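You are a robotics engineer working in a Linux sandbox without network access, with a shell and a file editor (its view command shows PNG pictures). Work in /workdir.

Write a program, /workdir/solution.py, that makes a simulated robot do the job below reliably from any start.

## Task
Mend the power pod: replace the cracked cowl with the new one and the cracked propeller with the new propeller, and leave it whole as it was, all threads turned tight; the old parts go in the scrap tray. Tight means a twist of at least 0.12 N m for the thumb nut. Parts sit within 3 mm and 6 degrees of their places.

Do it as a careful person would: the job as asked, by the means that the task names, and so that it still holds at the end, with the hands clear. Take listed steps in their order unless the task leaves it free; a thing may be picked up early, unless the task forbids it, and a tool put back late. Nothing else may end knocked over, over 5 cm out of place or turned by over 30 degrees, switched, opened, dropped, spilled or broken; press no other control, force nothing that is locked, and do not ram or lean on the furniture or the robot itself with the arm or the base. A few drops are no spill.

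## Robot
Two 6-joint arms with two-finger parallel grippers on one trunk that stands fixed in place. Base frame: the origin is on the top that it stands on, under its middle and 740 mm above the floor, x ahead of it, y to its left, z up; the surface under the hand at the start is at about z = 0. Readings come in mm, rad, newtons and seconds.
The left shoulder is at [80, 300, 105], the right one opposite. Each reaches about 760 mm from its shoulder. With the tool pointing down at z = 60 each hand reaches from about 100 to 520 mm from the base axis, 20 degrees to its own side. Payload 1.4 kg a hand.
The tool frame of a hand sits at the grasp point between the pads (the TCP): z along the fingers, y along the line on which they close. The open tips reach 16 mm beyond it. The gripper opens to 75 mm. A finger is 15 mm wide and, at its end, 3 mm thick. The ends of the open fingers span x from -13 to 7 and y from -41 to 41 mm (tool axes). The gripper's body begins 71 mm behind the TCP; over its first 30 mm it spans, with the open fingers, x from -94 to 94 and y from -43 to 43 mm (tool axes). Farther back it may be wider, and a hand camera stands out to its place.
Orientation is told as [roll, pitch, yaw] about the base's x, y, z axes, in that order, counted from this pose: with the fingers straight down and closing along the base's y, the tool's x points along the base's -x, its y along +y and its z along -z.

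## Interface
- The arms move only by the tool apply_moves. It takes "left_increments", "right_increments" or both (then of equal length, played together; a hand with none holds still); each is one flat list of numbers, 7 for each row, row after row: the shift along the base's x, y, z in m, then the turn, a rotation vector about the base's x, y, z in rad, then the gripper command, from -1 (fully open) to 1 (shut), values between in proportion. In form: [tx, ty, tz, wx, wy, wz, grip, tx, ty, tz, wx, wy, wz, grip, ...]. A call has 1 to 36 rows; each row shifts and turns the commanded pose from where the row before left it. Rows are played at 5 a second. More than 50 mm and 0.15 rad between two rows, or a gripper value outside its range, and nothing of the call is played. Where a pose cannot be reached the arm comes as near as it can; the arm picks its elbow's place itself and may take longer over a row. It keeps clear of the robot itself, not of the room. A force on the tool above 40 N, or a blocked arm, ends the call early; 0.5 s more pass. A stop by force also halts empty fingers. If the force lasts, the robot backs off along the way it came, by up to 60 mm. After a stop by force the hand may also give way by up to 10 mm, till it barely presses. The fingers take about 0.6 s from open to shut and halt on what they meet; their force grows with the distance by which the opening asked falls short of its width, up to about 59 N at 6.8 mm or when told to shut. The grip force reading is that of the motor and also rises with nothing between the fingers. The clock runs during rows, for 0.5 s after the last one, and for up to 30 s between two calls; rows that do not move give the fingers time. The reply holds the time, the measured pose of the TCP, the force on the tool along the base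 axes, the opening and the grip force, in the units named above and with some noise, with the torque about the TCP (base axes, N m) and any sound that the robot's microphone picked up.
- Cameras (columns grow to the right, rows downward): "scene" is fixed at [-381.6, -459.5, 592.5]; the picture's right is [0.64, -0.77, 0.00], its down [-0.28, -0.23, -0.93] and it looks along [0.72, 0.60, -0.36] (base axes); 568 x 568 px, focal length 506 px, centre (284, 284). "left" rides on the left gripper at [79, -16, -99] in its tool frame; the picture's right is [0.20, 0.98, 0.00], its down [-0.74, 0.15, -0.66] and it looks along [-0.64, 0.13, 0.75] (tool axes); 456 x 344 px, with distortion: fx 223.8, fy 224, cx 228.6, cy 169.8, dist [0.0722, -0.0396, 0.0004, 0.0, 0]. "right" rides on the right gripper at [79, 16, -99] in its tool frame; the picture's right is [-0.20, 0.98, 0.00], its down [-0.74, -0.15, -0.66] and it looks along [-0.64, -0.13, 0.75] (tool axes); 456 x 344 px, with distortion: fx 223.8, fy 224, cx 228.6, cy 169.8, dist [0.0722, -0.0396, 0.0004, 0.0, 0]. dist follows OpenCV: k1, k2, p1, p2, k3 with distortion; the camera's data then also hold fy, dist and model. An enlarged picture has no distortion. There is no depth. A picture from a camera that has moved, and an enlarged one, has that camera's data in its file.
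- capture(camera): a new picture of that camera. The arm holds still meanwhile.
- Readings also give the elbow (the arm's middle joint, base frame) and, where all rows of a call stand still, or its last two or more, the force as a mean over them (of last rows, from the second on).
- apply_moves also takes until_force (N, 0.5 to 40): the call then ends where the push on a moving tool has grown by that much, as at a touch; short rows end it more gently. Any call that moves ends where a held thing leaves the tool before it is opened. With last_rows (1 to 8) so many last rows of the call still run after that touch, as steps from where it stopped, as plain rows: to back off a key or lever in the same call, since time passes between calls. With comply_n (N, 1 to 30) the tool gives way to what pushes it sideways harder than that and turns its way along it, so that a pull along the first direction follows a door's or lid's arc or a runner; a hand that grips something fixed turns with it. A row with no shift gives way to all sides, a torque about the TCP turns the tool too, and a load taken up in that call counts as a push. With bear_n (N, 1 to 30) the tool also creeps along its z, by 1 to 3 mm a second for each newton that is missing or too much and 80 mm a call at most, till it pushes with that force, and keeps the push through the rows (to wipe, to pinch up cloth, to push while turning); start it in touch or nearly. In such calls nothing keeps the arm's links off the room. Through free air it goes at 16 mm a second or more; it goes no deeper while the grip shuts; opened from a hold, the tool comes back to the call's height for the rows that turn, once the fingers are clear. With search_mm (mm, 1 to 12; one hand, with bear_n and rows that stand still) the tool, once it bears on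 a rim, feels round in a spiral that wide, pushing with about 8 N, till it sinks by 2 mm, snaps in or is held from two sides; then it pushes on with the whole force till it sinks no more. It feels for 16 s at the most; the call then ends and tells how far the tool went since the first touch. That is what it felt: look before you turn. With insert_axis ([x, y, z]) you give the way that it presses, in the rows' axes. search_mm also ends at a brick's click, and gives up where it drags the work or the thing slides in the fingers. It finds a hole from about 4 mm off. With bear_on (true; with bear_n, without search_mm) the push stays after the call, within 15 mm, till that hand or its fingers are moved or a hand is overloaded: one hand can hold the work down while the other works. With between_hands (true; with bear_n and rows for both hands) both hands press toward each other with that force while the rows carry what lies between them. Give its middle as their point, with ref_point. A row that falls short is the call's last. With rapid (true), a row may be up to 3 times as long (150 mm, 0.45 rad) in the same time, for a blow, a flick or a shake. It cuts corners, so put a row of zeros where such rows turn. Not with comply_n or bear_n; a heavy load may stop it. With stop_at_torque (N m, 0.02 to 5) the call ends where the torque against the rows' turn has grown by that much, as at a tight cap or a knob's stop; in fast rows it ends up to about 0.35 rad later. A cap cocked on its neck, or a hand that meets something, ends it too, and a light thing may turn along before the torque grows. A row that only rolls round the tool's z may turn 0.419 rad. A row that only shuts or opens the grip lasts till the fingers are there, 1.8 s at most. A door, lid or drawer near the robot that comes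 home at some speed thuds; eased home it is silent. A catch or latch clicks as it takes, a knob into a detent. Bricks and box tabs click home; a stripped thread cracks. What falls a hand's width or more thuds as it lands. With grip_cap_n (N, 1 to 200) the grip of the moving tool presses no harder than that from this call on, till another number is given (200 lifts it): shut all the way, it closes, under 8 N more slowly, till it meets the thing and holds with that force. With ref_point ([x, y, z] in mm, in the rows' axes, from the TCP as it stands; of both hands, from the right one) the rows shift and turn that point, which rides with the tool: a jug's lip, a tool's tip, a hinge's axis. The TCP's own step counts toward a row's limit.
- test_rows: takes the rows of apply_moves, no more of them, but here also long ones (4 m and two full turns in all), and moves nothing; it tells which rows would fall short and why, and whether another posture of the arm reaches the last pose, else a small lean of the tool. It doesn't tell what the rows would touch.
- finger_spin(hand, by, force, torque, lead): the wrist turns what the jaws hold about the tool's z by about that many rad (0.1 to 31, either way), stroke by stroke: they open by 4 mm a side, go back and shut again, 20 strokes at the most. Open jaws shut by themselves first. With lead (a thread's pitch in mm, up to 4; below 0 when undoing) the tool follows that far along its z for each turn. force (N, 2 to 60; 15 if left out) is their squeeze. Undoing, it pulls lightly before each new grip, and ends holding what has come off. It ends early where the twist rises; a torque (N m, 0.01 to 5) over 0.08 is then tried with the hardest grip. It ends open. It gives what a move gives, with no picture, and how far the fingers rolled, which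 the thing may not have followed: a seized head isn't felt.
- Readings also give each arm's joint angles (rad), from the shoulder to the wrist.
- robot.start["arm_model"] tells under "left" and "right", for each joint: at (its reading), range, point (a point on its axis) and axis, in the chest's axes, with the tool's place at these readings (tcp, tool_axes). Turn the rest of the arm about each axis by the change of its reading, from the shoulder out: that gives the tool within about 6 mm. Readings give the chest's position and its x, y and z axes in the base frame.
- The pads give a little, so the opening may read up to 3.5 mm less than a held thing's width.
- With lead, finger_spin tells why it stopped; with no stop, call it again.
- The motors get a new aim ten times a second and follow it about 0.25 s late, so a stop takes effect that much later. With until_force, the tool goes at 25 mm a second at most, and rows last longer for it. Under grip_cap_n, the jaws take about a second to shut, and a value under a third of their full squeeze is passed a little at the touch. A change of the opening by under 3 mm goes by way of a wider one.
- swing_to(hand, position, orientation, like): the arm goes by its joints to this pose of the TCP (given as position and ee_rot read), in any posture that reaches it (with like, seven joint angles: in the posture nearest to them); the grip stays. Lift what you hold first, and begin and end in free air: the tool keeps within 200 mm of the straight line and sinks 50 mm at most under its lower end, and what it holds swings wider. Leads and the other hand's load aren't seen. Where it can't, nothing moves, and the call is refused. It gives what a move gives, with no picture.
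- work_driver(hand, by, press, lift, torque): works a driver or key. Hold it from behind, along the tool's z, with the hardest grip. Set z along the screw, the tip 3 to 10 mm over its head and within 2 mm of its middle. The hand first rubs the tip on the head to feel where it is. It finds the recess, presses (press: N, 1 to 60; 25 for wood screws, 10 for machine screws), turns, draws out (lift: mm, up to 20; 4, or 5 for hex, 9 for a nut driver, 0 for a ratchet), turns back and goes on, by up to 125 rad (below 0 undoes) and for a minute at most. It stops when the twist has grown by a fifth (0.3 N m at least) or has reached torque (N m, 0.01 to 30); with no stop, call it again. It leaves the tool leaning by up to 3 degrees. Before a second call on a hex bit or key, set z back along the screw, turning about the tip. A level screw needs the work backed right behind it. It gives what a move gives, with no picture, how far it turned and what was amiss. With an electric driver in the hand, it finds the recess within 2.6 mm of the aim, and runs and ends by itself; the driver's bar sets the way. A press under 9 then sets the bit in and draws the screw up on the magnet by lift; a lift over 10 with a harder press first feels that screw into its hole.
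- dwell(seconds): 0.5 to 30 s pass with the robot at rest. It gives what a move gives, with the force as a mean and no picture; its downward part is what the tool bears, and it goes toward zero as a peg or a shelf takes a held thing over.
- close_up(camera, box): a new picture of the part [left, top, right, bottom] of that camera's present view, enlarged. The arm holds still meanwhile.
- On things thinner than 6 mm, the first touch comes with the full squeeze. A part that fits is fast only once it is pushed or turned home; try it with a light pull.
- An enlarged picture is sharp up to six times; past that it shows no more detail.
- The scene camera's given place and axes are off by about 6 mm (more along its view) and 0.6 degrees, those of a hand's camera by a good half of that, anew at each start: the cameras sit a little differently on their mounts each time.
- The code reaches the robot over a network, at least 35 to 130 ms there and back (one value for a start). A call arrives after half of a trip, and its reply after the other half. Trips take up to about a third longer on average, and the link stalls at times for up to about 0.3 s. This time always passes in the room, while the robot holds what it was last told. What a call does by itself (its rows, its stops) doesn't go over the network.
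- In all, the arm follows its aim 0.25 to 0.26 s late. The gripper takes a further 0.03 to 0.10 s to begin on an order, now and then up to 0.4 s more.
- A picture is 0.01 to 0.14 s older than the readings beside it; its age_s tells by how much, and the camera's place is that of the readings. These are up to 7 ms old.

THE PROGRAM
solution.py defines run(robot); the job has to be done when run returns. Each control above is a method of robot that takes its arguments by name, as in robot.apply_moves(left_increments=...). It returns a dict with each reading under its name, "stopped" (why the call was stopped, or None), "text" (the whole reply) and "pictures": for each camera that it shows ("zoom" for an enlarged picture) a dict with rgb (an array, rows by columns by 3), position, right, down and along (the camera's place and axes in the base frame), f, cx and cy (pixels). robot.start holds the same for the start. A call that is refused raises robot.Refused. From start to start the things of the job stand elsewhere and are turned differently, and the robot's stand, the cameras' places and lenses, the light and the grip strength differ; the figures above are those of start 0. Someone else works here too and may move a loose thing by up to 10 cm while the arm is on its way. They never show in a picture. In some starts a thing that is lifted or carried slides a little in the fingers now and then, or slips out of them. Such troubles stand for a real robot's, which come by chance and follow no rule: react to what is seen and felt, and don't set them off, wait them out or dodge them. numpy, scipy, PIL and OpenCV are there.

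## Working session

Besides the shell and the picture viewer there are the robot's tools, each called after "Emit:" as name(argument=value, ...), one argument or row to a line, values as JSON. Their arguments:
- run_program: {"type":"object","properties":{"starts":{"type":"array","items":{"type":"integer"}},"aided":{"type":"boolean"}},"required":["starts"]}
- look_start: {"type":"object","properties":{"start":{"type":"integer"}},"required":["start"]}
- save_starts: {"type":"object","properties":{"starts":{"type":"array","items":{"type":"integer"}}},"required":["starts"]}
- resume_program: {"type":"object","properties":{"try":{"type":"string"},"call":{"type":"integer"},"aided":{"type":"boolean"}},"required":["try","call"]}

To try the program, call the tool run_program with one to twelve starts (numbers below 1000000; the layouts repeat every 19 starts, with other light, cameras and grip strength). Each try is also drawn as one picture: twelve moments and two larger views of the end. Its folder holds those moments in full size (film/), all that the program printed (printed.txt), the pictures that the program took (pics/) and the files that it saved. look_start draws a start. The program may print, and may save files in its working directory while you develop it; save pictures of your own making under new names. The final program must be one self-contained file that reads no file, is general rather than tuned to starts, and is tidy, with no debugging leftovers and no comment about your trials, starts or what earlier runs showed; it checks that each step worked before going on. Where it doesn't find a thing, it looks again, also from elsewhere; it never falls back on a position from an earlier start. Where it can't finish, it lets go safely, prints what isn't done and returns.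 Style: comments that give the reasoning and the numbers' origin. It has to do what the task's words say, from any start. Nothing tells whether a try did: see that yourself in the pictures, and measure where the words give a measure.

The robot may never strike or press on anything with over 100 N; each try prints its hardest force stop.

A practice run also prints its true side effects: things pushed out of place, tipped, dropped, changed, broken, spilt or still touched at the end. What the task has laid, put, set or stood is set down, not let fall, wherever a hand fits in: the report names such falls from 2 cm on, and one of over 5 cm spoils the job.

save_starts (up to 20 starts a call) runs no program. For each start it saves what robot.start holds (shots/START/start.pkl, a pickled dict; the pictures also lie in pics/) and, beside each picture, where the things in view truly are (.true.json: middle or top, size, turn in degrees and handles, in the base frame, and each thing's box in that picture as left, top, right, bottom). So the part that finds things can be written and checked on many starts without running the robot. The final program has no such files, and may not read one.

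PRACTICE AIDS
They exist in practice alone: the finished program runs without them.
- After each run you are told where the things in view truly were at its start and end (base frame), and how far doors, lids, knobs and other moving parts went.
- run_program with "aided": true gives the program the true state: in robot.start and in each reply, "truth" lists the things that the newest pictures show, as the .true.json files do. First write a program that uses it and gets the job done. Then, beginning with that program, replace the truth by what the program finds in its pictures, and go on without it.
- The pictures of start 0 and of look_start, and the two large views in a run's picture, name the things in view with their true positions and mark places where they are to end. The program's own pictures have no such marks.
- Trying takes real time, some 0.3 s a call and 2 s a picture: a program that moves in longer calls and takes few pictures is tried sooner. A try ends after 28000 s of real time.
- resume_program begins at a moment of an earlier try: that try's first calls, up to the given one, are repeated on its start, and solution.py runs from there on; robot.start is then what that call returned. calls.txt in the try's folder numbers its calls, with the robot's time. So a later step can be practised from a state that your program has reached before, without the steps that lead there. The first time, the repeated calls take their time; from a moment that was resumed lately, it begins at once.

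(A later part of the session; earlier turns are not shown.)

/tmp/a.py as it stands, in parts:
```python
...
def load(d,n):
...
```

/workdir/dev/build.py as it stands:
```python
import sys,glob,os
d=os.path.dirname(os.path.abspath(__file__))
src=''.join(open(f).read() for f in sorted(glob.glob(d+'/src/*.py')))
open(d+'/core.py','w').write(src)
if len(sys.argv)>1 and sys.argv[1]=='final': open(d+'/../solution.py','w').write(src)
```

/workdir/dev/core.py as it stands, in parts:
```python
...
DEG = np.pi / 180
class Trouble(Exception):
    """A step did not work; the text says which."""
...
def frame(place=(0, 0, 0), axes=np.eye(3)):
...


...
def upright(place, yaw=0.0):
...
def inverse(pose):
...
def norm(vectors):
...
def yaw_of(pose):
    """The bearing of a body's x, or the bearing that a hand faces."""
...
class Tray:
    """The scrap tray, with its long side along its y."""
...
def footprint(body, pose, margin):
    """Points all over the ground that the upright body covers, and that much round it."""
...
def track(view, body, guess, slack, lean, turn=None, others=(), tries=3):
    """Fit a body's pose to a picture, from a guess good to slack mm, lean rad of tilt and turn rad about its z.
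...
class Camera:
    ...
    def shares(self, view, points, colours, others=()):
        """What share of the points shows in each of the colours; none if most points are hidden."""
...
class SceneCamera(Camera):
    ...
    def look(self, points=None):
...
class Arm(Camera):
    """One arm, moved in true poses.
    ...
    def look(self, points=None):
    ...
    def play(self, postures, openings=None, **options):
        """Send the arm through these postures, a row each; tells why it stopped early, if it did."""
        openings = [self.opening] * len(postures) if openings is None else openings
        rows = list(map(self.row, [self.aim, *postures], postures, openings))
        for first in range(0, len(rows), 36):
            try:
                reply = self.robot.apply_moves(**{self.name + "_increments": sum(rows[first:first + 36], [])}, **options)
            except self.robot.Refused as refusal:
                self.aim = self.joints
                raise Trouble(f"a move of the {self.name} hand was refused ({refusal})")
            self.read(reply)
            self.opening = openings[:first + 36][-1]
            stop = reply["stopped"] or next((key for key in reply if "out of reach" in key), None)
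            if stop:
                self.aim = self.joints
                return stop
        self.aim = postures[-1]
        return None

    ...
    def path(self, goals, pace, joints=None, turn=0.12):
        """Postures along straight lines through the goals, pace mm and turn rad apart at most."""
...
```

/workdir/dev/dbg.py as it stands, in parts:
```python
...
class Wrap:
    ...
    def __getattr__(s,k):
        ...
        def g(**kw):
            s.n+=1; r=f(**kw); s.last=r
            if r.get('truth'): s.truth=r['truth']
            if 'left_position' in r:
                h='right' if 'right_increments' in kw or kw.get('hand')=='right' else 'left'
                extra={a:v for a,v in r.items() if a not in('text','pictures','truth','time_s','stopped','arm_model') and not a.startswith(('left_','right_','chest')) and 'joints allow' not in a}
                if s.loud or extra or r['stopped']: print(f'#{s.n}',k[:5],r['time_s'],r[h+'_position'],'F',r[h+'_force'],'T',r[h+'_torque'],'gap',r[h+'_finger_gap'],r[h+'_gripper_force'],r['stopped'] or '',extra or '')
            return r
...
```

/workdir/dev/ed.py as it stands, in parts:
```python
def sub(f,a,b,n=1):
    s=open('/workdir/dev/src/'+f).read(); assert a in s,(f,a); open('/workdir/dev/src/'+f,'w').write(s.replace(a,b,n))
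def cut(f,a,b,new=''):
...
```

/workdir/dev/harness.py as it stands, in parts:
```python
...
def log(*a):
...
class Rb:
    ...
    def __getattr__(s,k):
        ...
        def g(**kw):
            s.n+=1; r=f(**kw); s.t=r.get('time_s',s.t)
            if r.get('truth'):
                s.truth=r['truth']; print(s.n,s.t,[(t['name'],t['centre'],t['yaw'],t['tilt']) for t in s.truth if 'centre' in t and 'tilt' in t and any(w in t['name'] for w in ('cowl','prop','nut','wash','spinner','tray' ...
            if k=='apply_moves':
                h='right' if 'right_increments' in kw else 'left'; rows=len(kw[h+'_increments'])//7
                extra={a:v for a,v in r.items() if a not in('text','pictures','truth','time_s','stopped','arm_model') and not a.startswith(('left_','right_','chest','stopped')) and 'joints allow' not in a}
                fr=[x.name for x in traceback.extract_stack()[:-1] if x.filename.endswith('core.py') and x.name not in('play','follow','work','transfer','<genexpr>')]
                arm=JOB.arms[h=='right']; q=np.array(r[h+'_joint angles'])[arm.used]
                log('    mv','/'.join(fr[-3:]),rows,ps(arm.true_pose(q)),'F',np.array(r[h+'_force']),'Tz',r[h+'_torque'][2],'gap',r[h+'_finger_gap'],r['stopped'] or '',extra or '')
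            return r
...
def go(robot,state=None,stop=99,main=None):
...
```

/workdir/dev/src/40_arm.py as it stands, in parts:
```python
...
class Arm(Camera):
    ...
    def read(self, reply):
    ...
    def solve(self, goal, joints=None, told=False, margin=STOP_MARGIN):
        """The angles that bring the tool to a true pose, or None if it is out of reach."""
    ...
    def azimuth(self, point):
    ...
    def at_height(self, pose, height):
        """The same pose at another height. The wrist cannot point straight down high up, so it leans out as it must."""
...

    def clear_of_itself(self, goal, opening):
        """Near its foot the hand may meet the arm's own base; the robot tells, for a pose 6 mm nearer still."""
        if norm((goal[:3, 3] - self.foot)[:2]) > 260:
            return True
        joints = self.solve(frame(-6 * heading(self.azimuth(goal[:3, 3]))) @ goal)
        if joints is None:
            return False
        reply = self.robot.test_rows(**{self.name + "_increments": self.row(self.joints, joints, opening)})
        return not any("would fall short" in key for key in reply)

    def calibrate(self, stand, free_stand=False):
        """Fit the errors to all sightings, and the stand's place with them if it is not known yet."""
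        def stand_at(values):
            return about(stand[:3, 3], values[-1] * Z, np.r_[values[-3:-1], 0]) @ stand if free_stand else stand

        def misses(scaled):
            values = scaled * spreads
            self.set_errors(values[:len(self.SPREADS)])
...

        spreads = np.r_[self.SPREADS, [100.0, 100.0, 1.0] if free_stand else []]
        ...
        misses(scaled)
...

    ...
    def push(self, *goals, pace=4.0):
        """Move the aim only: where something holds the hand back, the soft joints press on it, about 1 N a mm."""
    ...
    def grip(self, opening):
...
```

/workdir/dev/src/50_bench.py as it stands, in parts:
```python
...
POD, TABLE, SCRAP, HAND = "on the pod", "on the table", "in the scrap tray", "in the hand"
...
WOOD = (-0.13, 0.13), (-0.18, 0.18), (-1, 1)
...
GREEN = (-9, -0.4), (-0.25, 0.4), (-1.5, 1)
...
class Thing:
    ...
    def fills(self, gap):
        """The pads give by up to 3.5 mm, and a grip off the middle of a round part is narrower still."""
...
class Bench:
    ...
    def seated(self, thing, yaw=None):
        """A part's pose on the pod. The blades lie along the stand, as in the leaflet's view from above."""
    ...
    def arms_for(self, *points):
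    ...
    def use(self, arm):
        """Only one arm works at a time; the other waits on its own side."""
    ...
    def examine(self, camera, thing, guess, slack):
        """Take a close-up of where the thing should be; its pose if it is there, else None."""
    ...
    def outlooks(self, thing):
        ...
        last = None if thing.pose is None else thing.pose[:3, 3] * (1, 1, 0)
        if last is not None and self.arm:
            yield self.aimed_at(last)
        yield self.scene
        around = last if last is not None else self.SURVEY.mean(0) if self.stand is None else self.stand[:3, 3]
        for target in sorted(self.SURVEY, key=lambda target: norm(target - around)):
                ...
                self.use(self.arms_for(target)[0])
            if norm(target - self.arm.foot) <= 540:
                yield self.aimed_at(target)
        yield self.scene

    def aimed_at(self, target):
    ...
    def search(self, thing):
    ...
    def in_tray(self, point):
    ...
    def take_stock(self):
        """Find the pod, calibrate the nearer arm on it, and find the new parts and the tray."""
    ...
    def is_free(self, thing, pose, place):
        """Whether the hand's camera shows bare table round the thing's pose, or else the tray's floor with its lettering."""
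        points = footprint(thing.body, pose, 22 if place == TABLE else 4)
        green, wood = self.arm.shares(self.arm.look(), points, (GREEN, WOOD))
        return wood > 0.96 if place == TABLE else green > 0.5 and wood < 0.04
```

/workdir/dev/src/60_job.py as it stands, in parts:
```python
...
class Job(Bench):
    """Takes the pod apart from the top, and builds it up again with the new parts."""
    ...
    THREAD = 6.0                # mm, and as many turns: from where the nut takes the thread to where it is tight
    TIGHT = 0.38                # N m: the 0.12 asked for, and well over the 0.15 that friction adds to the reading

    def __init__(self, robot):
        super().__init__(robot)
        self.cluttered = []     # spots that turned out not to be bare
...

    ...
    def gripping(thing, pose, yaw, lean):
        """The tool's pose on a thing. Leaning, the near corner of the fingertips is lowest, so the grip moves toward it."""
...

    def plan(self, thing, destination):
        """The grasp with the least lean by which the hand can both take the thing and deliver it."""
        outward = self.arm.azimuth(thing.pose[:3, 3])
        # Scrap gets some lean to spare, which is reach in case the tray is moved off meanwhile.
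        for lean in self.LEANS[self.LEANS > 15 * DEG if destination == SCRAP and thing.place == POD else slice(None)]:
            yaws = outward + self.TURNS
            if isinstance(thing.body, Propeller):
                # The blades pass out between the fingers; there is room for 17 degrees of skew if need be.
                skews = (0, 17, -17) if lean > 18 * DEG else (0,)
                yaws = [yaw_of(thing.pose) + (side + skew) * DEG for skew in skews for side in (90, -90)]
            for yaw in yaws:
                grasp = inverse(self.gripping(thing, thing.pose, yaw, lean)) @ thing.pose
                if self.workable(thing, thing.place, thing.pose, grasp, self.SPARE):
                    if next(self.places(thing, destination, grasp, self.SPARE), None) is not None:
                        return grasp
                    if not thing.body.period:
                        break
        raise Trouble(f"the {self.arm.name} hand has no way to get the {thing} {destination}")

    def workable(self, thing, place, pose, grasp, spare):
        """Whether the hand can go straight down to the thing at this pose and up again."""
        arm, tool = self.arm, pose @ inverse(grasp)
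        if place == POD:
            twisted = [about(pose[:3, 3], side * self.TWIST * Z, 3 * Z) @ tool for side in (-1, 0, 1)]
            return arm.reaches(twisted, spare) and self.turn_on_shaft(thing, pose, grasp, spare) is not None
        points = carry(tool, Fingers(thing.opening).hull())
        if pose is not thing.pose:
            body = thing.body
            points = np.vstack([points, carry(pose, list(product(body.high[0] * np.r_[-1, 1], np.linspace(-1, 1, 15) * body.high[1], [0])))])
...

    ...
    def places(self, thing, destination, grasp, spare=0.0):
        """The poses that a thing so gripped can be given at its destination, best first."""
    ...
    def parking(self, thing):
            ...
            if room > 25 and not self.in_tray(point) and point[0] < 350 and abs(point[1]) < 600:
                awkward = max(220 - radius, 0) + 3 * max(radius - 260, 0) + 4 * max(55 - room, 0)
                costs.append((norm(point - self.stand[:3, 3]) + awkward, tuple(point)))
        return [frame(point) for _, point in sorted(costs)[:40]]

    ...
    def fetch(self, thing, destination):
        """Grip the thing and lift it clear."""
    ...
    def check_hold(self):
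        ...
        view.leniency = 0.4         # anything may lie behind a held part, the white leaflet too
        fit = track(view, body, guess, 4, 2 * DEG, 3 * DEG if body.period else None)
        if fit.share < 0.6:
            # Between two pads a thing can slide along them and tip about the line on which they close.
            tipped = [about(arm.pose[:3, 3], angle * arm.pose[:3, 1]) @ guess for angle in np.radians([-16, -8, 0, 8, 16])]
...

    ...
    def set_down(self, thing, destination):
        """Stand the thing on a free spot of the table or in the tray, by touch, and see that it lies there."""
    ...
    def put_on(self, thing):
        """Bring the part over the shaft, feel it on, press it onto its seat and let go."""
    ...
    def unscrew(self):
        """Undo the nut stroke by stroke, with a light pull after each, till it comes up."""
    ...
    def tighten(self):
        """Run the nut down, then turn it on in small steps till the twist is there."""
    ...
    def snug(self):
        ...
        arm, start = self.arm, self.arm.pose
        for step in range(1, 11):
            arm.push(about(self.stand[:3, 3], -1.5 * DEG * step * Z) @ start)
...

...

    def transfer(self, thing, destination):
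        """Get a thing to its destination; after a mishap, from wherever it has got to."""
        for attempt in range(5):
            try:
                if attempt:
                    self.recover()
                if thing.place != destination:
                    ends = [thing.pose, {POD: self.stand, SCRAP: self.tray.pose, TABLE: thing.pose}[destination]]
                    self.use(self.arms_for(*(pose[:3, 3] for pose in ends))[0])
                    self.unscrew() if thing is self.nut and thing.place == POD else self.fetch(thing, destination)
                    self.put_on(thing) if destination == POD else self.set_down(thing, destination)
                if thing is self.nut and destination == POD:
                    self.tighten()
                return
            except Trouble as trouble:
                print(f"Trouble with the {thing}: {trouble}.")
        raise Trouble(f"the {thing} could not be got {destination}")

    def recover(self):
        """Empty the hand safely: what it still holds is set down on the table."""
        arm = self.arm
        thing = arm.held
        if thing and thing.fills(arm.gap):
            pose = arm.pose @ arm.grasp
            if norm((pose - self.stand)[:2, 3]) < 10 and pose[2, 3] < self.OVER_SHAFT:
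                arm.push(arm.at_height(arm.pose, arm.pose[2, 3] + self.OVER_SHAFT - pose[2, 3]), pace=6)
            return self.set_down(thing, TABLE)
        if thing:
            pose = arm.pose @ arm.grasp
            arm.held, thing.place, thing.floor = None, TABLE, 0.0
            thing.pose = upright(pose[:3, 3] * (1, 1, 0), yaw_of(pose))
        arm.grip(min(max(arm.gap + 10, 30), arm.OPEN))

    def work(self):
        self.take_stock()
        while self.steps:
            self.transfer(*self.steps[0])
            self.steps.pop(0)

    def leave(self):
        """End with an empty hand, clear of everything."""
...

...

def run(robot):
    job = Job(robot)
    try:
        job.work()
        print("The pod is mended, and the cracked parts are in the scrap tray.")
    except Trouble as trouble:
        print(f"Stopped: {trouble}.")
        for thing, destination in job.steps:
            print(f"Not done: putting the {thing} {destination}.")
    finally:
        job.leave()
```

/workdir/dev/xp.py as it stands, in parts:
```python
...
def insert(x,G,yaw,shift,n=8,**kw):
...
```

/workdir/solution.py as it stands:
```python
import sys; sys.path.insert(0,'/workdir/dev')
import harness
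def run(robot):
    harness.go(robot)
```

```bash
cd /workdir/dev; cat ed.py; python3 - <<'EOF'
from ed import *
A='src/40_arm.py'; B='src/50_bench.py'; J='src/60_job.py'
import os
os.chdir('/workdir/dev')
def rep(f,a,b):
    s=open(f).read(); assert s.count(a)==1,(s.count(a),a); open(f,'w').write(s.replace(a,b))
def span(f,a,b,new):
    s=open(f).read(); i=s.index(a); j=s.index(b,i); open(f,'w').write(s[:i]+new+s[j:])
span(A,'    def clear_of_itself','    def calibrate','''    def clear_of_itself(self, goal, opening):
        """Near its own foot or the trunk the hand may meet the robot; the robot tells, for poses all round the goal."""
        if min(norm(goal[:2, 3] - self.foot[:2]), norm(goal[:2, 3])) > 260:
            return True
        postures = [self.solve(frame(7 * way - 8 * Z) @ goal) for way in (X, Y, -X, -Y)]
        if any(joints is None for joints in postures):
            return False
        rows = map(self.row, [self.aim, *postures], postures, [opening] * len(postures))
        reply = self.robot.test_rows(**{self.name + "_increments": sum(rows, [])})
        return not any("would fall short" in key for key in reply)

''')
rep(B,'''        if last is not None and self.arm:
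            yield self.aimed_at(last)
''','''        if last is not None and self.arm:
            with suppress(Trouble):         # a place that the hand cannot get to is passed over
                yield self.aimed_at(last)
''')
rep(B,'''            if norm(target - self.arm.foot) <= 540:
                yield self.aimed_at(target)
''','''            if norm(target - self.arm.foot) <= 540:
                with suppress(Trouble):
                    yield self.aimed_at(target)
''')
span(J,'    def plan(self','    def workable','''    def plan(self, thing, destination):
        """The grasp by which the hand can both take the thing and deliver it.

        Failing that, one that gets it to a better spot of the table, where it can be gripped anew."""
        for goal in dict.fromkeys((destination, TABLE)):
            for grasp in self.grasps(thing, goal):
                if next(self.places(thing, goal, grasp, self.SPARE), None) is not None:
                    return grasp
        raise Trouble(f"the {self.arm.name} hand has no way to get the {thing} {destination}")

    def grasps(self, thing, destination):
        """The grasps that the thing can be taken with, those with the least lean first."""
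        # Scrap gets some lean to spare, which is reach in case the tray is moved off meanwhile.
        least = 15 * DEG if destination == SCRAP and thing.place == POD else 0
        for lean in self.LEANS[self.LEANS >= least]:
            yaws = self.arm.azimuth(thing.pose[:3, 3]) + self.TURNS
            if isinstance(thing.body, Propeller):
                # The blades pass out between the fingers; there is room for 17 degrees of skew if need be.
                skews = (0, 17, -17) if lean > 18 * DEG else (0,)
                yaws = [yaw_of(thing.pose) + (side + skew) * DEG for skew in skews for side in (90, -90)]
            for yaw in yaws:
                grasp = inverse(self.gripping(thing, thing.pose, yaw, lean)) @ thing.pose
                if self.workable(thing, thing.place, thing.pose, grasp, self.SPARE):
                    yield grasp
                    if not thing.body.period:
                        break       # a round part is delivered alike from whatever side it was taken

''')
rep(J,'''                awkward = max(220 - radius, 0) + 3 * max(radius - 260, 0) + 4 * max(55 - room, 0)
''','''                # A part should stay within reach, and off the trunk, even if someone moves it by 10 cm.
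                awkward = (max(220 - radius, 0) + 3 * max(radius - 260, 0) + 4 * max(55 - room, 0)
                           + 3 * max(230 - norm(point), 0))
''')
rep(J,'''        fit = track(view, body, guess, 4, 2 * DEG, 3 * DEG if body.period else None)
        if fit.share < 0.6:
''','''        # The camera looks along a propeller's blades, so it tells their tilt less well than the grip did.
        lean = (0.3 if isinstance(body, Propeller) else 2.0) * DEG
        fit = track(view, body, guess, 4, lean, 3 * DEG if body.period else None)
        if fit.share < 0.65:
''')
rep(J,'''    TIGHT = 0.38                # N m: the 0.12 asked for, and well over the 0.15 that friction adds to the reading
''','''    # N m as read: the 0.12 asked for, the 0.15 that the wrist's friction adds, and three times the noise on top.
    # That is half the twist at which the fingers slip.
    TIGHT = 0.44
''')
rep(J,'for step in range(1, 11):','for step in range(1, 13):')
span(J,'    def transfer(self','    def leave(self','''    def transfer(self, thing, destination):
        """Get a thing to its destination; after a mishap, from wherever it has got to."""
        delivered = False
        for attempt in range(5):
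            try:
                if attempt:
                    self.recover()
                # A part that has only fallen onto the pod is taken off and put on properly.
                if not delivered and (thing.place != destination or destination == POD):
                    ends = [thing.pose, {POD: self.stand, SCRAP: self.tray.pose, TABLE: thing.pose}[destination]]
                    self.use(self.arms_for(*(pose[:3, 3] for pose in ends))[0])
                    self.unscrew() if thing is self.nut and thing.place == POD else self.fetch(thing, destination)
                    self.put_on(thing) if destination == POD else self.set_down(thing, destination)
                    delivered = True
                if thing is self.nut and destination == POD:
                    self.tighten()
                return
            except Trouble as trouble:
                print(f"Trouble with the {thing}: {trouble}.")
        raise Trouble(f"the {thing} could not be got {destination}")

    def recover(self):
        """Empty the hand safely: what it still holds is set down on the table, and what it has lost is sought."""
        arm = self.arm
        if not arm.held:
            return arm.grip(np.clip(arm.gap + 10, 30, arm.OPEN))
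        arm.grip(0)                 # fingers that have lost their part take a moment to meet
        thing, pose = arm.held, arm.pose @ arm.grasp
        over_pod = norm((pose - self.stand)[:2, 3]) < 15
        if thing.fills(arm.gap):
            if over_pod and pose[2, 3] < self.OVER_SHAFT:
                arm.push(arm.at_height(arm.pose, arm.pose[2, 3] + self.OVER_SHAFT - pose[2, 3]), pace=6)
            return self.set_down(thing, TABLE)
        arm.held, thing.place, thing.floor = None, TABLE, 0.0
        thing.pose = upright(pose[:3, 3] * (1, 1, 0), yaw_of(pose))
        arm.grip(thing.opening)
        if over_pod and self.is_on_pod(thing):
            return
        self.search(thing)
        if self.in_tray(thing.pose[:3, 3]):
            thing.floor = Tray.FLOOR

    def is_on_pod(self, thing):
        """Whether a lost part has run down the shaft to its seat; if so, that is noted."""
        seat = self.seated(thing)
        seen = self.examine(self.aimed_at(seat[:3, 3]), thing, seat, 8)
        if seen is not None and norm((seen - seat)[:2, 3]) < 6:
            thing.place, thing.pose = POD, self.seated(thing, yaw_of(seen))
        return thing.place == POD

    def work(self):
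        self.take_stock()
        for thing, destination in list(self.steps):
            try:
                self.transfer(thing, destination)
                self.steps.remove((thing, destination))
            except Trouble:
                # The mending need not wait for scrap that is off the pod and out of the hand.
                if (thing.place, destination) != (TABLE, SCRAP):
                    raise

''')
span(J,'def run(robot)','    finally','''def run(robot):
    job = Job(robot)
    try:
        job.work()
    except Trouble as trouble:
        print(f"Stopped: {trouble}.")
''')
s=open(J).read()
s=s.rstrip('\n')+'''
    for thing, destination in job.steps:
        print(f"Not done: putting the {thing} {destination}.")
    if not job.steps:
        print("The pod is mended, and the cracked parts are in the scrap tray.")
'''
open(J,'w').write(s)
EOF
python3 build.py; tail -22 src/60_job.py
```

```text
def sub(f,a,b,n=1):
    s=open('/workdir/dev/src/'+f).read(); assert a in s,(f,a); open('/workdir/dev/src/'+f,'w').write(s.replace(a,b,n))
def cut(f,a,b,new=''):
    s=open('/workdir/dev/src/'+f).read(); i=s.index(a); j=s.index(b,i) if b else len(s); open('/workdir/dev/src/'+f,'w').write(s[:i]+new+s[j:])

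    def let_go(self):
        """If no better place was found for it, the held thing is lowered till it rests on whatever lies below."""
        arm = self.arm
        if arm.held:
            with suppress(Trouble):
                arm.play(arm.path([lifted(arm.pose, -(arm.pose @ arm.grasp)[2, 3] - 10)], 5), until_force=8)
            self.release(arm.held, TABLE)


def run(robot):
    job = Job(robot)
    try:
        job.work()
    except Trouble as trouble:
        print(f"Stopped: {trouble}.")
    finally:
        job.leave()
    for thing, destination in job.steps:
        print(f"Not done: putting the {thing} {destination}.")
    if not job.steps:
        print("The pod is mended, and the cracked parts are in the scrap tray.")
```

Emit:
run_program(
  starts=[306,310,1011,15],
  aided=true,
)

```text
start 306: the program ran to its end; ended at 582 s after 332 calls; force stops 0; side effects: none; picture: runs/036_start306/film.png
truly, at the start (base frame, mm): new cowl middle [313.0, 605.0, 26.0], turned -71.0 degrees; spinner backplate middle [367.0, 305.0, 95.0], turned -90.0 degrees; new propeller middle [430.0, 502.0, 20.0], turned -90.0 degrees; spinner cone middle [367.0, 305.0, 124.0], turned -90.0 degrees; cracked cowl middle [367.0, 305.0, 62.0], turned -90.0 degrees; cracked propeller middle [367.0, 305.0, 103.0], turned -90.0 degrees; scrap top [373.0, 104.0, 4.0], turned -97.0 degrees; red plug middle [434.0, -275.0, 6.0], turned -90.0 degrees; orange plug middle [430.0, -330.0, 6.0], turned -90.0 degrees; red plug middle [434.0, -215.0, 6.0], turned -90.0 degrees; red lead middle [313.0, -245.0, 3.0]; black plug middle [434.0, -160.0, 6.0], turned -90.0 degrees; black lead middle [313.0, -130.0, 3.0]; scrap tray middle [373.0, 104.0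, 15.0], turned -97.0 degrees; black plug middle [434.0, -100.0, 6.0], turned -90.0 degrees; propeller rest middle [430.0, 502.0, 12.0], turned -90.0 degrees
truly, at the end (base frame, mm): new cowl middle [367.0, 305.0, 62.0], turned -121.0 degrees; spinner backplate middle [367.0, 305.0, 95.0], turned -91.0 degrees; new propeller middle [367.0, 305.0, 103.0], turned -90.0 degrees; thick washer middle [367.0, 305.0, 111.0], turned -90.0 degrees; thumb nut middle [367.0, 305.0, 119.0], turned -159.0 degrees; spinner cone middle [367.0, 305.0, 124.0], turned -90.0 degrees; cracked cowl middle [297.0, 94.0, 30.0], turned -132.0 degrees; cracked propeller middle [371.0, 143.0, 9.0], turned 173.0 degrees; scrap top [373.0, 104.0, 4.0], turned -97.0 degrees; red plug middle [434.0, -275.0, 6.0], turned -90.0 degrees; orange plug middle [430.0, -330.0, 6.0], turned -90.0 degrees; red plug middle [434.0, -215.0, 6.0], turned -90.0 degrees; red lead middle [313.0, -245.0, 3.0]; black plug middle [434.0, -160.0, 6.0], turned -90.0 degrees; black lead middle [313.0, -130.0, 3.0]; black plug middle [434.0, -100.0, 6.0], turned -90.0 degrees

start 310: the program ran to its end; ended at 589 s after 345 calls; force stops 0; side effects: none; picture: runs/036_start310/film.png
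truly, at the start (base frame, mm): new cowl middle [378.0, 476.0, 26.0], turned 68.0 degrees; spinner backplate middle [367.0, 305.0, 95.0], turned -90.0 degrees; new propeller middle [248.0, 444.0, 20.0], turned -114.0 degrees; spinner cone middle [367.0, 305.0, 124.0], turned -90.0 degrees; cracked cowl middle [367.0, 305.0, 62.0], turned -90.0 degrees; cracked propeller middle [367.0, 305.0, 103.0], turned -90.0 degrees; red plug middle [434.0, -275.0, 6.0], turned -90.0 degrees; orange plug middle [430.0, -330.0, 6.0], turned -90.0 degrees; red plug middle [434.0, -215.0, 6.0], turned -90.0 degrees; red lead middle [313.0, -245.0, 3.0]; black plug middle [434.0, -160.0, 6.0], turned -90.0 degrees; leaflet middle [590.0, 379.0, 133.0], turned -91.0 degrees; scrap tray middle [296.0, 142.0, 15.0], turned -104.0 degrees; black lead middle [313.0, -130.0, 3.0]; black plug middle [434.0, -100.0, 6.0], turned -90.0 degrees; propeller rest middle [248.0, 444.0, 12.0], turned -114.0 degrees
truly, at the end (base frame, mm): new cowl middle [367.0, 305.0, 62.0], turned 40.0 degrees; spinner backplate middle [367.0, 305.0, 95.0], turned -91.0 degrees; new propeller middle [367.0, 305.0, 103.0], turned -90.0 degrees; thick washer middle [367.0, 305.0, 111.0], turned -130.0 degrees; thumb nut middle [367.0, 305.0, 119.0], turned -139.0 degrees; spinner cone middle [367.0, 305.0, 124.0], turned -89.0 degrees; cracked cowl middle [358.0, 147.0, 30.0], turned -117.0 degrees; cracked propeller middle [282.0, 106.0, 9.0], turned 166.0 degrees; scrap top [296.0, 142.0, 4.0], turned -104.0 degrees; red plug middle [434.0, -275.0, 6.0], turned -90.0 degrees; orange plug middle [430.0, -330.0, 6.0], turned -90.0 degrees; red plug middle [434.0, -215.0, 6.0], turned -90.0 degrees; red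 lead middle [313.0, -245.0, 3.0]; black plug middle [434.0, -160.0, 6.0], turned -90.0 degrees; propeller rest middle [248.0, 444.0, 12.0], turned -114.0 degrees; black lead middle [313.0, -130.0, 3.0]

start 1011: the program ran to its end; ended at 605 s after 343 calls; force stops 0; side effects: none; picture: runs/036_start1011/film.png
truly, at the start (base frame, mm): new cowl middle [233.0, 479.0, 26.0], turned -133.0 degrees; spinner backplate middle [367.0, 305.0, 95.0], turned -90.0 degrees; new propeller middle [342.0, 523.0, 20.0], turned -109.0 degrees; spinner cone middle [367.0, 305.0, 124.0], turned -90.0 degrees; cracked cowl middle [367.0, 305.0, 62.0], turned -90.0 degrees; cracked propeller middle [367.0, 305.0, 103.0], turned -90.0 degrees; scrap top [458.0, 98.0, 4.0], turned -91.0 degrees; red plug middle [434.0, -275.0, 6.0], turned -90.0 degrees; orange plug middle [430.0, -330.0, 6.0], turned -90.0 degrees; red plug middle [434.0, -215.0, 6.0], turned -90.0 degrees; red lead middle [313.0, -245.0, 3.0]; black plug middle [434.0, -160.0, 6.0], turned -90.0 degrees; black lead middle [313.0, -130.0, 3.0]; black plug middle [434.0, -100.0, 6.0], turned -90.0 degrees; scrap tray middle [458.0, 98.0, 15.0], turned -91.0 degrees; leaflet middle [612.0, 419.0, 133.0], turned -92.0 degrees
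truly, at the end (base frame, mm): new cowl middle [367.0, 304.0, 62.0], turned -178.0 degrees; spinner backplate middle [367.0, 305.0, 95.0], turned -90.0 degrees; new propeller middle [367.0, 305.0, 103.0], turned -90.0 degrees; thick washer middle [367.0, 305.0, 111.0], turned -90.0 degrees; thumb nut middle [367.0, 305.0, 119.0], turned -147.0 degrees; spinner cone middle [367.0, 305.0, 124.0], turned 90.0 degrees; cracked cowl middle [392.0, 117.0, 30.0], turned -120.0 degrees; cracked propeller middle [453.0, 54.0, 9.0], turned 179.0 degrees; scrap top [458.0, 97.0, 4.0], turned -91.0 degrees; red plug middle [434.0, -275.0, 6.0], turned -90.0 degrees; orange plug middle [430.0, -330.0, 6.0], turned -90.0 degrees; red plug middle [434.0, -215.0, 6.0], turned -90.0 degrees; red lead middle [313.0, -245.0, 3.0]; black plug middle [434.0, -160.0, 6.0], turned -90.0 degrees; black lead middle [313.0, -130.0, 3.0]; black plug middle [434.0, -100.0, 6.0], turned -90.0 degrees

start 15: the program ran to its end; ended at 632 s after 363 calls; force stops 0; side effects: none; picture: runs/036_start15/film.png
truly, at the start (base frame, mm): new cowl middle [228.0, 103.0, 26.0], turned 145.0 degrees; spinner backplate middle [317.0, 55.0, 95.0], turned -90.0 degrees; new propeller middle [265.0, 308.0, 20.0], turned -63.0 degrees; spinner cone middle [317.0, 55.0, 124.0], turned -90.0 degrees; cracked cowl middle [317.0, 55.0, 62.0], turned -90.0 degrees; cracked propeller middle [317.0, 55.0, 103.0], turned -90.0 degrees; scrap top [418.0, -213.0, 4.0], turned -96.0 degrees; black plug middle [384.0, -350.0, 6.0], turned -90.0 degrees; scrap tray middle [418.0, -213.0, 15.0], turned -96.0 degrees; black plug middle [384.0, -410.0, 6.0], turned -90.0 degrees;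 propeller rest middle [265.0, 308.0, 12.0], turned -63.0 degrees; black lead middle [263.0, -380.0, 3.0]; red plug middle [384.0, -465.0, 6.0], turned -90.0 degrees; leaflet middle [536.0, 123.0, 133.0], turned -98.0 degrees; red plug middle [384.0, -525.0, 6.0], turned -90.0 degrees; red lead middle [263.0, -495.0, 3.0]
truly, at the end (base frame, mm): new cowl middle [317.0, 55.0, 62.0], turned 152.0 degrees; spinner backplate middle [317.0, 55.0, 95.0], turned -108.0 degrees; new propeller middle [317.0, 55.0, 103.0], turned 91.0 degrees; thick washer middle [317.0, 55.0, 111.0], turned -107.0 degrees; thumb nut middle [317.0, 55.0, 119.0], turned -78.0 degrees; spinner cone middle [317.0, 55.0, 124.0], turned -90.0 degrees; cracked cowl middle [350.0, -188.0, 30.0], turned -122.0 degrees; cracked propeller middle [411.0, -255.0, 9.0], turned 174.0 degrees; scrap top [418.0, -213.0, 4.0], turned -96.0 degrees; black lead middle [263.0, -380.0, 3.0]; propeller rest middle [263.0, 307.0, 12.0], turned -63.0 degrees; red lead middle [263.0, -495.0, 3.0]; black plug middle [384.0, -410.0, 6.0], turned -90.0 degrees; black plug middle [384.0, -350.0, 6.0], turned -90.0 degrees; red plug middle [384.0, -465.0, 6.0], turned -90.0 degrees; red plug middle [384.0, -525.0, 6.0], turned -90.0 degrees
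```

```bash
cd /workdir; python3 dev/sm.py 036; python3 dev/nut.py 036; cd runs; sed -n '/STEP 3/,/STEP 4/p' 036_start306/log.txt | cut -c1-200; sed -n '/STEP 7/,/STEP 8/p' 036_start310/log.txt | cut -c1-200 | head -24
```

```text
036_start1011 pecks 115111 | 
036_start15 pecks 112111 | 
036_start306 pecks 111111 | 248 hold[10 thumb nut o] 0.64 [-1.8 -0.1 -4.6]
036_start310 pecks 111111 | 
start1011 5.96 .06* [11, 23, 25, 21, 17, 29, 53]
start15 5.99 .12 .13 .01* [38, 44, 63]
start306 5.99 .09* [12, 25, 23, 29, 24, 26, 34, 59]
start310 6.01 .11* .01* [11, 16, 23, 21, 21, 33, 40, 40, 39, 35, 32, 31, 22, 26, 41, 66]
[110 186s] STEP 3 cracked propeller in the scrap tray real 273
[110 186s] PLAN cracked propeller in the scrap tray [365.5 300.5 116.8] [  0.  -16.   90.3]
[111 190s]     mv fetch/approach/travel 15 [365.3 301.4 150.9] [ -0.3 -16.1  90.3] F [ 0.3 -0.2  1.2] Tz -0.01 gap 26.6  
[112 190s]   fit 23 pod 0.85/244 [364.5 306.4  -0.2] [0.2 0.  0.4] d [-1.1  3.  -0.2]
[113 190s]   fit 24 ex left cracked propeller 0.94/151 [365.4 303.   98.8] [0.4 0.  0.3] d [-0.1 -0.4 -0.2]
[113 190s]    -> [365.4 303.   98.8] [0.  0.  0.3] TRUE [367.0, 304.0] z[99.0, 108.0] yaw -90.0 tilt 0
[114 192s]     mv fetch/move/push 5 [367.1 298.7 124.1] [  0.2 -15.9  90.1] F [ 2.2 -0.1  1.9] Tz 0.01 gap 26.6  
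[115 194s]     mv settle/move/push 3 [366.8 299.4 116.6] [  0.2 -16.   90.2] F [1.7 0.9 3.7] Tz -0.01 gap 26.6  
[116 194s]     mv fetch/grip 1 [367.1 300.  116.6] [  0.1 -16.   90.7] F [ 1.7 -0.7  2.9] Tz 0.01 gap 16.4  
[117 197s]     mv fetch/lift/push 8 [367.3 299.6 149.2] [ -0.2 -16.   90.7] F [-2.   0.3 -1.6] Tz -0.02 gap 16.4  
[118 202s]     mv set_down/aimed_at/travel 21 [274.8 199.4 195.5] [  0.5  -7.9 -29.2] F [ 1.1  1.2 -0.2] Tz 0.03 gap 16.4  
[119 202s]    shares [98.  0.]
[119 202s]   fit 25 ex left scrap tray 0.90/60 [377.3  99.9  -0.6] [-0.2  0.3 82.8] d [ -3.3 -20.9  -0.6]
[119 202s]    -> [376.9 100.2   0. ] [ 0.   0.  82.8] 
[120 205s]     mv set_down/travel 9 [378.2 137.1 134.8] [  0.  -15.3  -7.1] F [ 1.9 -1.2  1. ] Tz -0.03 gap 16.9  
[121 205s]   fit 26 hold 0.80/99 [381.9 136.6 116.7] [ -0.6  -0.2 -97. ] d [ 0.6 -0.2 -0.5]
[121 205s]    grasp [ 0.8  0.1 18.9] [15.9 -0.1 89.8] room [381.9 136.6 116.7] [ -0.6  -0.2 -97. ] TRUE [377.0, 139.0] z[114.0, 125.0] yaw 172.0 tilt 1
[122 205s]    shares [82.  0.]
[122 205s]   free True [381.6 137.9] in the scrap tray
[123 208s]     mv set_down/move/push 9 [375.8 137.7  35.9] [ -0.2 -16.3  -7. ] F [ 1.3 -0.2  0.2] Tz -0.01 gap 16.9  
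[124 210s]     mv set_down/touch_down/push 5 [375.9 137.6  23.5] [ -0.2 -16.4  -7. ] F [ 0.4 -0.2  3. ] Tz -0.03 gap 16.9  
[125 211s]     mv set_down/release/push 3 [375.8 138.4  24. ] [ -0.4 -16.9  -6.9] F [1.7 0.2 0.4] Tz 0.0 gap 16.9  
[126 212s]     mv set_down/release/grip 1 [375.8 138.4  24. ] [ -0.4 -16.9  -6.9] F [ 0.6 -0.1  0.4] Tz -0.03 gap 26.7  
[127 214s]     mv release/move/push 5 [374.2 138.6  50.7] [ -0.2 -16.4  -7. ] F [-0.1 -0.9  0.5] Tz -0.01 gap 26.7  
[128 214s]   fit 27 ex left cracked propeller 0.90/164 [377.5 137.6   7.5] [  0.1   0.1 -97.2] d [-3.  -0.2  1.8]
[128 214s]    -> [377.5 137.6   7.5] [  0.    0.  -97.2] TRUE [371.0, 143.0] z[4.0, 13.0] yaw 173.0 tilt 0
[128 214s] STEP 4 backplate on the table real 320
[176 301s] STEP 7 backplate on the pod real 456
[176 301s] PLAN backplate on the pod [147.5 572.   21.7] [ 0.   0.  72.2]
[177 306s]     mv fetch/approach/travel 24 [146.1 572.8  56.7] [-0.2 -0.4 72. ] F [1.6 4.6 0.1] Tz 0.04 gap 62.0  
[178 306s]   fit 37 ex left backplate 0.97/98 [147.9 572.2   4.2] [ 0.2 -0.3 70.2] d [ 0.4  0.2 -0.7]
[178 306s]    -> [147.9 572.2   4.2] [ 0.   0.  70.2] TRUE [146.0, 567.0] z[0.0, 8.0] yaw -19.0 tilt 0
[179 308s]     mv fetch/move/push 5 [148.  571.7  27.6] [-0.1 -0.  72.4] F [-0.1 -0.5  0.7] Tz -0.02 gap 62.0  
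[180 309s]     mv fetch/touch_down/push 4 [147.8 571.1  20.2] [-0.1  0.  72.4] F [0.1 0.5 4.6] Tz -0.02 gap 62.0  
[181 310s]     mv fetch/push 3 [147.9 571.5  21.2] [-0.1 -0.1 72.4] F [-0.4  0.8  0.9] Tz -0.01 gap 62.0  
[182 312s]     mv fetch/grip 1 [147.8 571.3  20.6] [ 0.2  0.  72.3] F [-1.1 -0.9  1.1] Tz 0.01 gap 44.8  
[183 314s]     mv fetch/lift/push 7 [148.  570.8  45.7] [ 0.2  0.3 72.3] F [-0.3  0.9 -1.6] Tz -0.01 gap 44.8  
[184 319s]     mv put_on/travel 22 [367.4 303.6 158.9] [ 0.2 -1.1  0.9] F [-1.1  0.2 -1.1] Tz 0.0 gap 44.8  
[185 319s]   fit 38 hold 0.75/76 [368.3 304.1 141.6] [ 0.7 -1.7 -1.2] d [-0.2  0.4 -1.6]
[185 319s]    grasp [ 0.3  0.1 15.5] [-0.5 -0.8  2.2] room [367.2 303.9 143.1] [ 0.7 -1.7 -1.2] TRUE [368.0, 304.0] z[140.0, 150.0] yaw -90.0 tilt 2
[186 319s]   fit 39 pod 0.87/275 [366.3 304.7   0.6] [ 0.1  0.3 -0.8] d [-0.6  0.5  0.6]
[187 321s]     mv peck/move/push 4 [366.3 304.6 148.7] [-0.1  1.1  1. ] F [-2.1 -1.  -0.2] Tz -0.02 gap 44.8  
[188 322s]     mv put_on/peck/push 2 [367.2 304.4 147.5] [-0.3  1.   0.7] F [0.6 0.7 0.7] Tz 0.02 gap 44.8  
[189 326s]     mv peck/press/push 18 [366.7 304.8 133.6] [-0.2  1.6  0.3] F [1.1 0.1 1. ] Tz -0.02 gap 44.8  
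[190 328s]     mv put_on/push 7 [367.7 304.7 108.5] [-0.2  1.6  0.6] F [2.  0.6 0.7] Tz -0.02 gap 44.8  
[191 329s]     mv press_home/press/push 4 [367.5 304.7 106.6] [-0.2  0.7  0.6] F [4.3 0.2 7.4] Tz -0.03 gap 44.8  
[192 330s]     mv put_on/release/push 3 [367.  305.  107.2] [-0.2  0.9  0.6] F [-2.3 -0.3  0. ] Tz -0.02 gap 44.8  
[193 332s]     mv put_on/release/grip 1 [367.3 305.3 105.4] [-0.3  1.3  0.1] F [-1.9  0.2 -0.6] Tz 0.02 gap 56.6  
[194 333s]     mv release/move/push 6 [368.3 304.9 136.5] [-0.3  0.7  0.5] F [-0.9 -0.2 -0.4] Tz 0.01 gap 56.6  
[194 333s] STEP 8 new propeller on the pod real 498
```

```bash
cd /workdir/runs/035_start306; sed -n 108,165p calls.txt | tr '\n' ';' | sed 's/apply_moves/mv/g'; echo; ls pics/*.png | sed 's/.*\///' | tr '\n' ' '
```

```text
108 183.2 s test_rows;109 186.7 s mv;110 186.8 s close_up;111 186.9 s capture;112 189.4 s mv;113 191.0 s mv;114 192.0 s mv;115 193.0 s mv;116 194.8 s mv;117 194.9 s close_up;118 198.6 s mv;119 198.6 s close_up;120 198.9 s close_up;121 201.3 s mv;122 202.5 s mv;123 203.5 s mv;124 205.7 s mv;125 210.5 s mv;126 210.6 s close_up;127 214.0 s mv;128 214.1 s close_up;129 214.3 s capture;130 216.9 s mv;131 217.0 s close_up;132 217.2 s capture;133 217.3 s test_rows;134 221.6 s mv;135 221.6 s close_up;136 221.8 s capture;137 224.2 s mv;138 225.8 s mv;139 226.8 s mv;140 227.8 s mv;141 229.6 s mv;142 229.7 s close_up;143 231.0 s test_rows;144 238.9 s mv;145 239.7 s mv;146 239.8 s close_up;147 242.9 s mv;148 244.3 s mv;149 245.5 s mv;150 246.4 s mv;151 248.5 s mv;152 253.1 s mv;153 253.2 s close_up;154 256.7 s mv;155 256.8 s close_up;156 256.9 s capture;157 259.4 s mv;158 261.0 s mv;159 262.2 s mv;160 263.2 s mv;161 265.0 s mv;162 265.1 s close_up;163 266.6 s test_rows;164 270.4 s mv;165 270.5 s close_up;
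000_left.png 000_right.png 000_scene.png 001_scene.png 002_zoom.png 005_zoom.png 006_zoom.png 008_zoom.png 010_zoom.png 013_zoom.png 015_zoom.png 018_zoom.png 019_zoom.png 020_scene.png 021_zoom.png 022_scene.png 023_zoom.png 024_zoom.png 026_left.png 027_zoom.png 028_scene.png 029_zoom.png 032_zoom.png 044_zoom.png 045_left.png 052_zoom.png 055_zoom.png 113_zoom.png 114_left.png 122_zoom.png 126_zoom.png 134_zoom.png 135_left.png 141_zoom.png 144_zoom.png 145_zoom.png 152_zoom.png 154_zoom.png 155_left.png 157_zoom.png 158_left.png 161_zoom.png 163_left.png 169_zoom.png 174_zoom.png 182_zoom.png 184_zoom.png 185_left.png 191_zoom.png 195_zoom.png 203_zoom.png 204_left.png 210_zoom.png 212_zoom.png 219_zoom.png 221_zoom.png 222_left.png 229_zoom.png 231_zoom.png 233_zoom.png 241_zoom.png 242_zoom.png 254_zoom.png 262_zoom.png 263_zoom.png 274_zoom.png 283_zoom.png 284_zoom.png 300_zoom.png 301_zoom.png 317_zoom.png 318_zoom.png 330_zoom.png 337_zoom.png 338_zoom.png 350_zoom.png 357_zoom.png 358_zoom.png 368_zoom.png 430_zoom.png 437_zoom.png 438_zoom.png 
```

```bash
cd /workdir/runs/035_start306/pics; python3 ../../../dev/mont.py 3 0.85 152_zoom.png 155_left.png 158_left.png 163_left.png 182_zoom.png 185_left.png; for k in 155_left 158_left 185_left; do python3 -c "import json;d=json.load(open('$k.json'));print(d['position'])"; done
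```

```text
[266.8, 136.8, 209.8]
[256.5, 62.2, 208.8]
[290.4, 128.4, 233.5]
```

View /tmp/m.png

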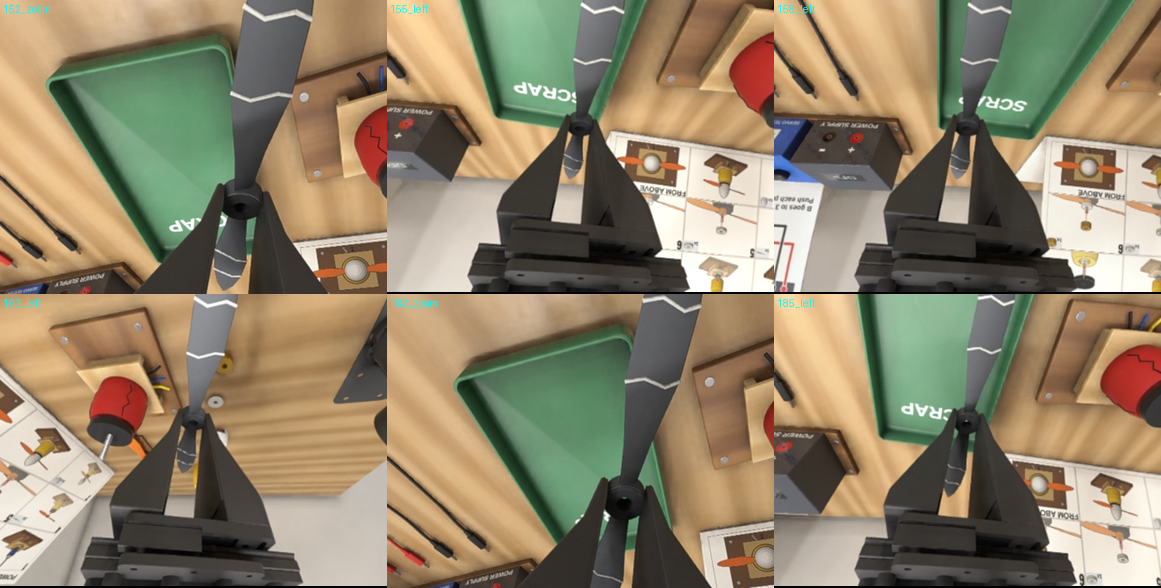

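```bash
cd /workdir/dev; python3 - <<'EOF'
from ed import *
sub('50_bench.py','''        points = footprint(thing.body, pose, 22 if place == TABLE else 4)
        green, wood = self.arm.shares(self.arm.look(), points, (GREEN, WOOD))
''','''        green, wood = self.arm.shares(self.arm.look(), footprint(thing.body, pose, 22), (GREEN, WOOD))
''')
cut('60_job.py','    # N m as read','\n    def __init__','''    # N m as read: the 0.12 asked for, on top of the most that the wrist's friction adds. The fingers slip at 0.85.
    TIGHT = 0.5
''')
EOF
python3 build.py
python3 - <<'EOF'
s=open('/workdir/dev/harness.py').read()
s=s.replace("r[h+'_finger_gap'],r['stopped']","r[h+'_finger_gap'],r[h+'_gripper_force'],r['stopped']")
s+='''
def drops(plan):
    """dev only: plan = {step: (name of the calling method, nth call)}; opens the fingers for a moment after that call"""
    seen={}
    old=Arm.play
    def play(self,postures,openings=None,**o):
        r=old(self,postures,openings,**o)
        k=12-len(JOB.steps); names=[x.name for x in traceback.extract_stack()]
        if self.held and k in plan and plan[k][0] in names:
            seen[k]=seen.get(k,0)+1
            if seen[k]==plan[k][1]:
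                log('INJECTED DROP',self.held)
                old(self,[self.aim],[self.gap+8]); old(self,[self.aim],[0])
                return 'the held thing left the tool'
        return r
    Arm.play=play
'''
open('/workdir/dev/harness.py','w').write(s)
EOF
cat > ../solution.py <<'EOF'
import sys; sys.path.insert(0,'/workdir/dev')
import harness, numpy as np
PLANS=[{1:('lift',1),2:('lift',1),4:('set_down',2),7:('lift',1),9:('put_on',1)},
       {0:('lift',1),3:('lift',1),5:('lift',1),8:('lift',1)},
       {2:('set_down',1),3:('set_down',2),7:('put_on',1),10:('put_on',1)},
       {4:('lift',1),5:('set_down',3),6:('lift',1),8:('put_on',1),11:('lift',1)}]
def run(robot):
    seed=int(np.asarray(robot.start['pictures']['scene']['rgb']).sum())
    k=seed%4; print('plan',k)
    harness.drops(PLANS[k])
    harness.go(robot)
EOF
```

```text
(no output)
```

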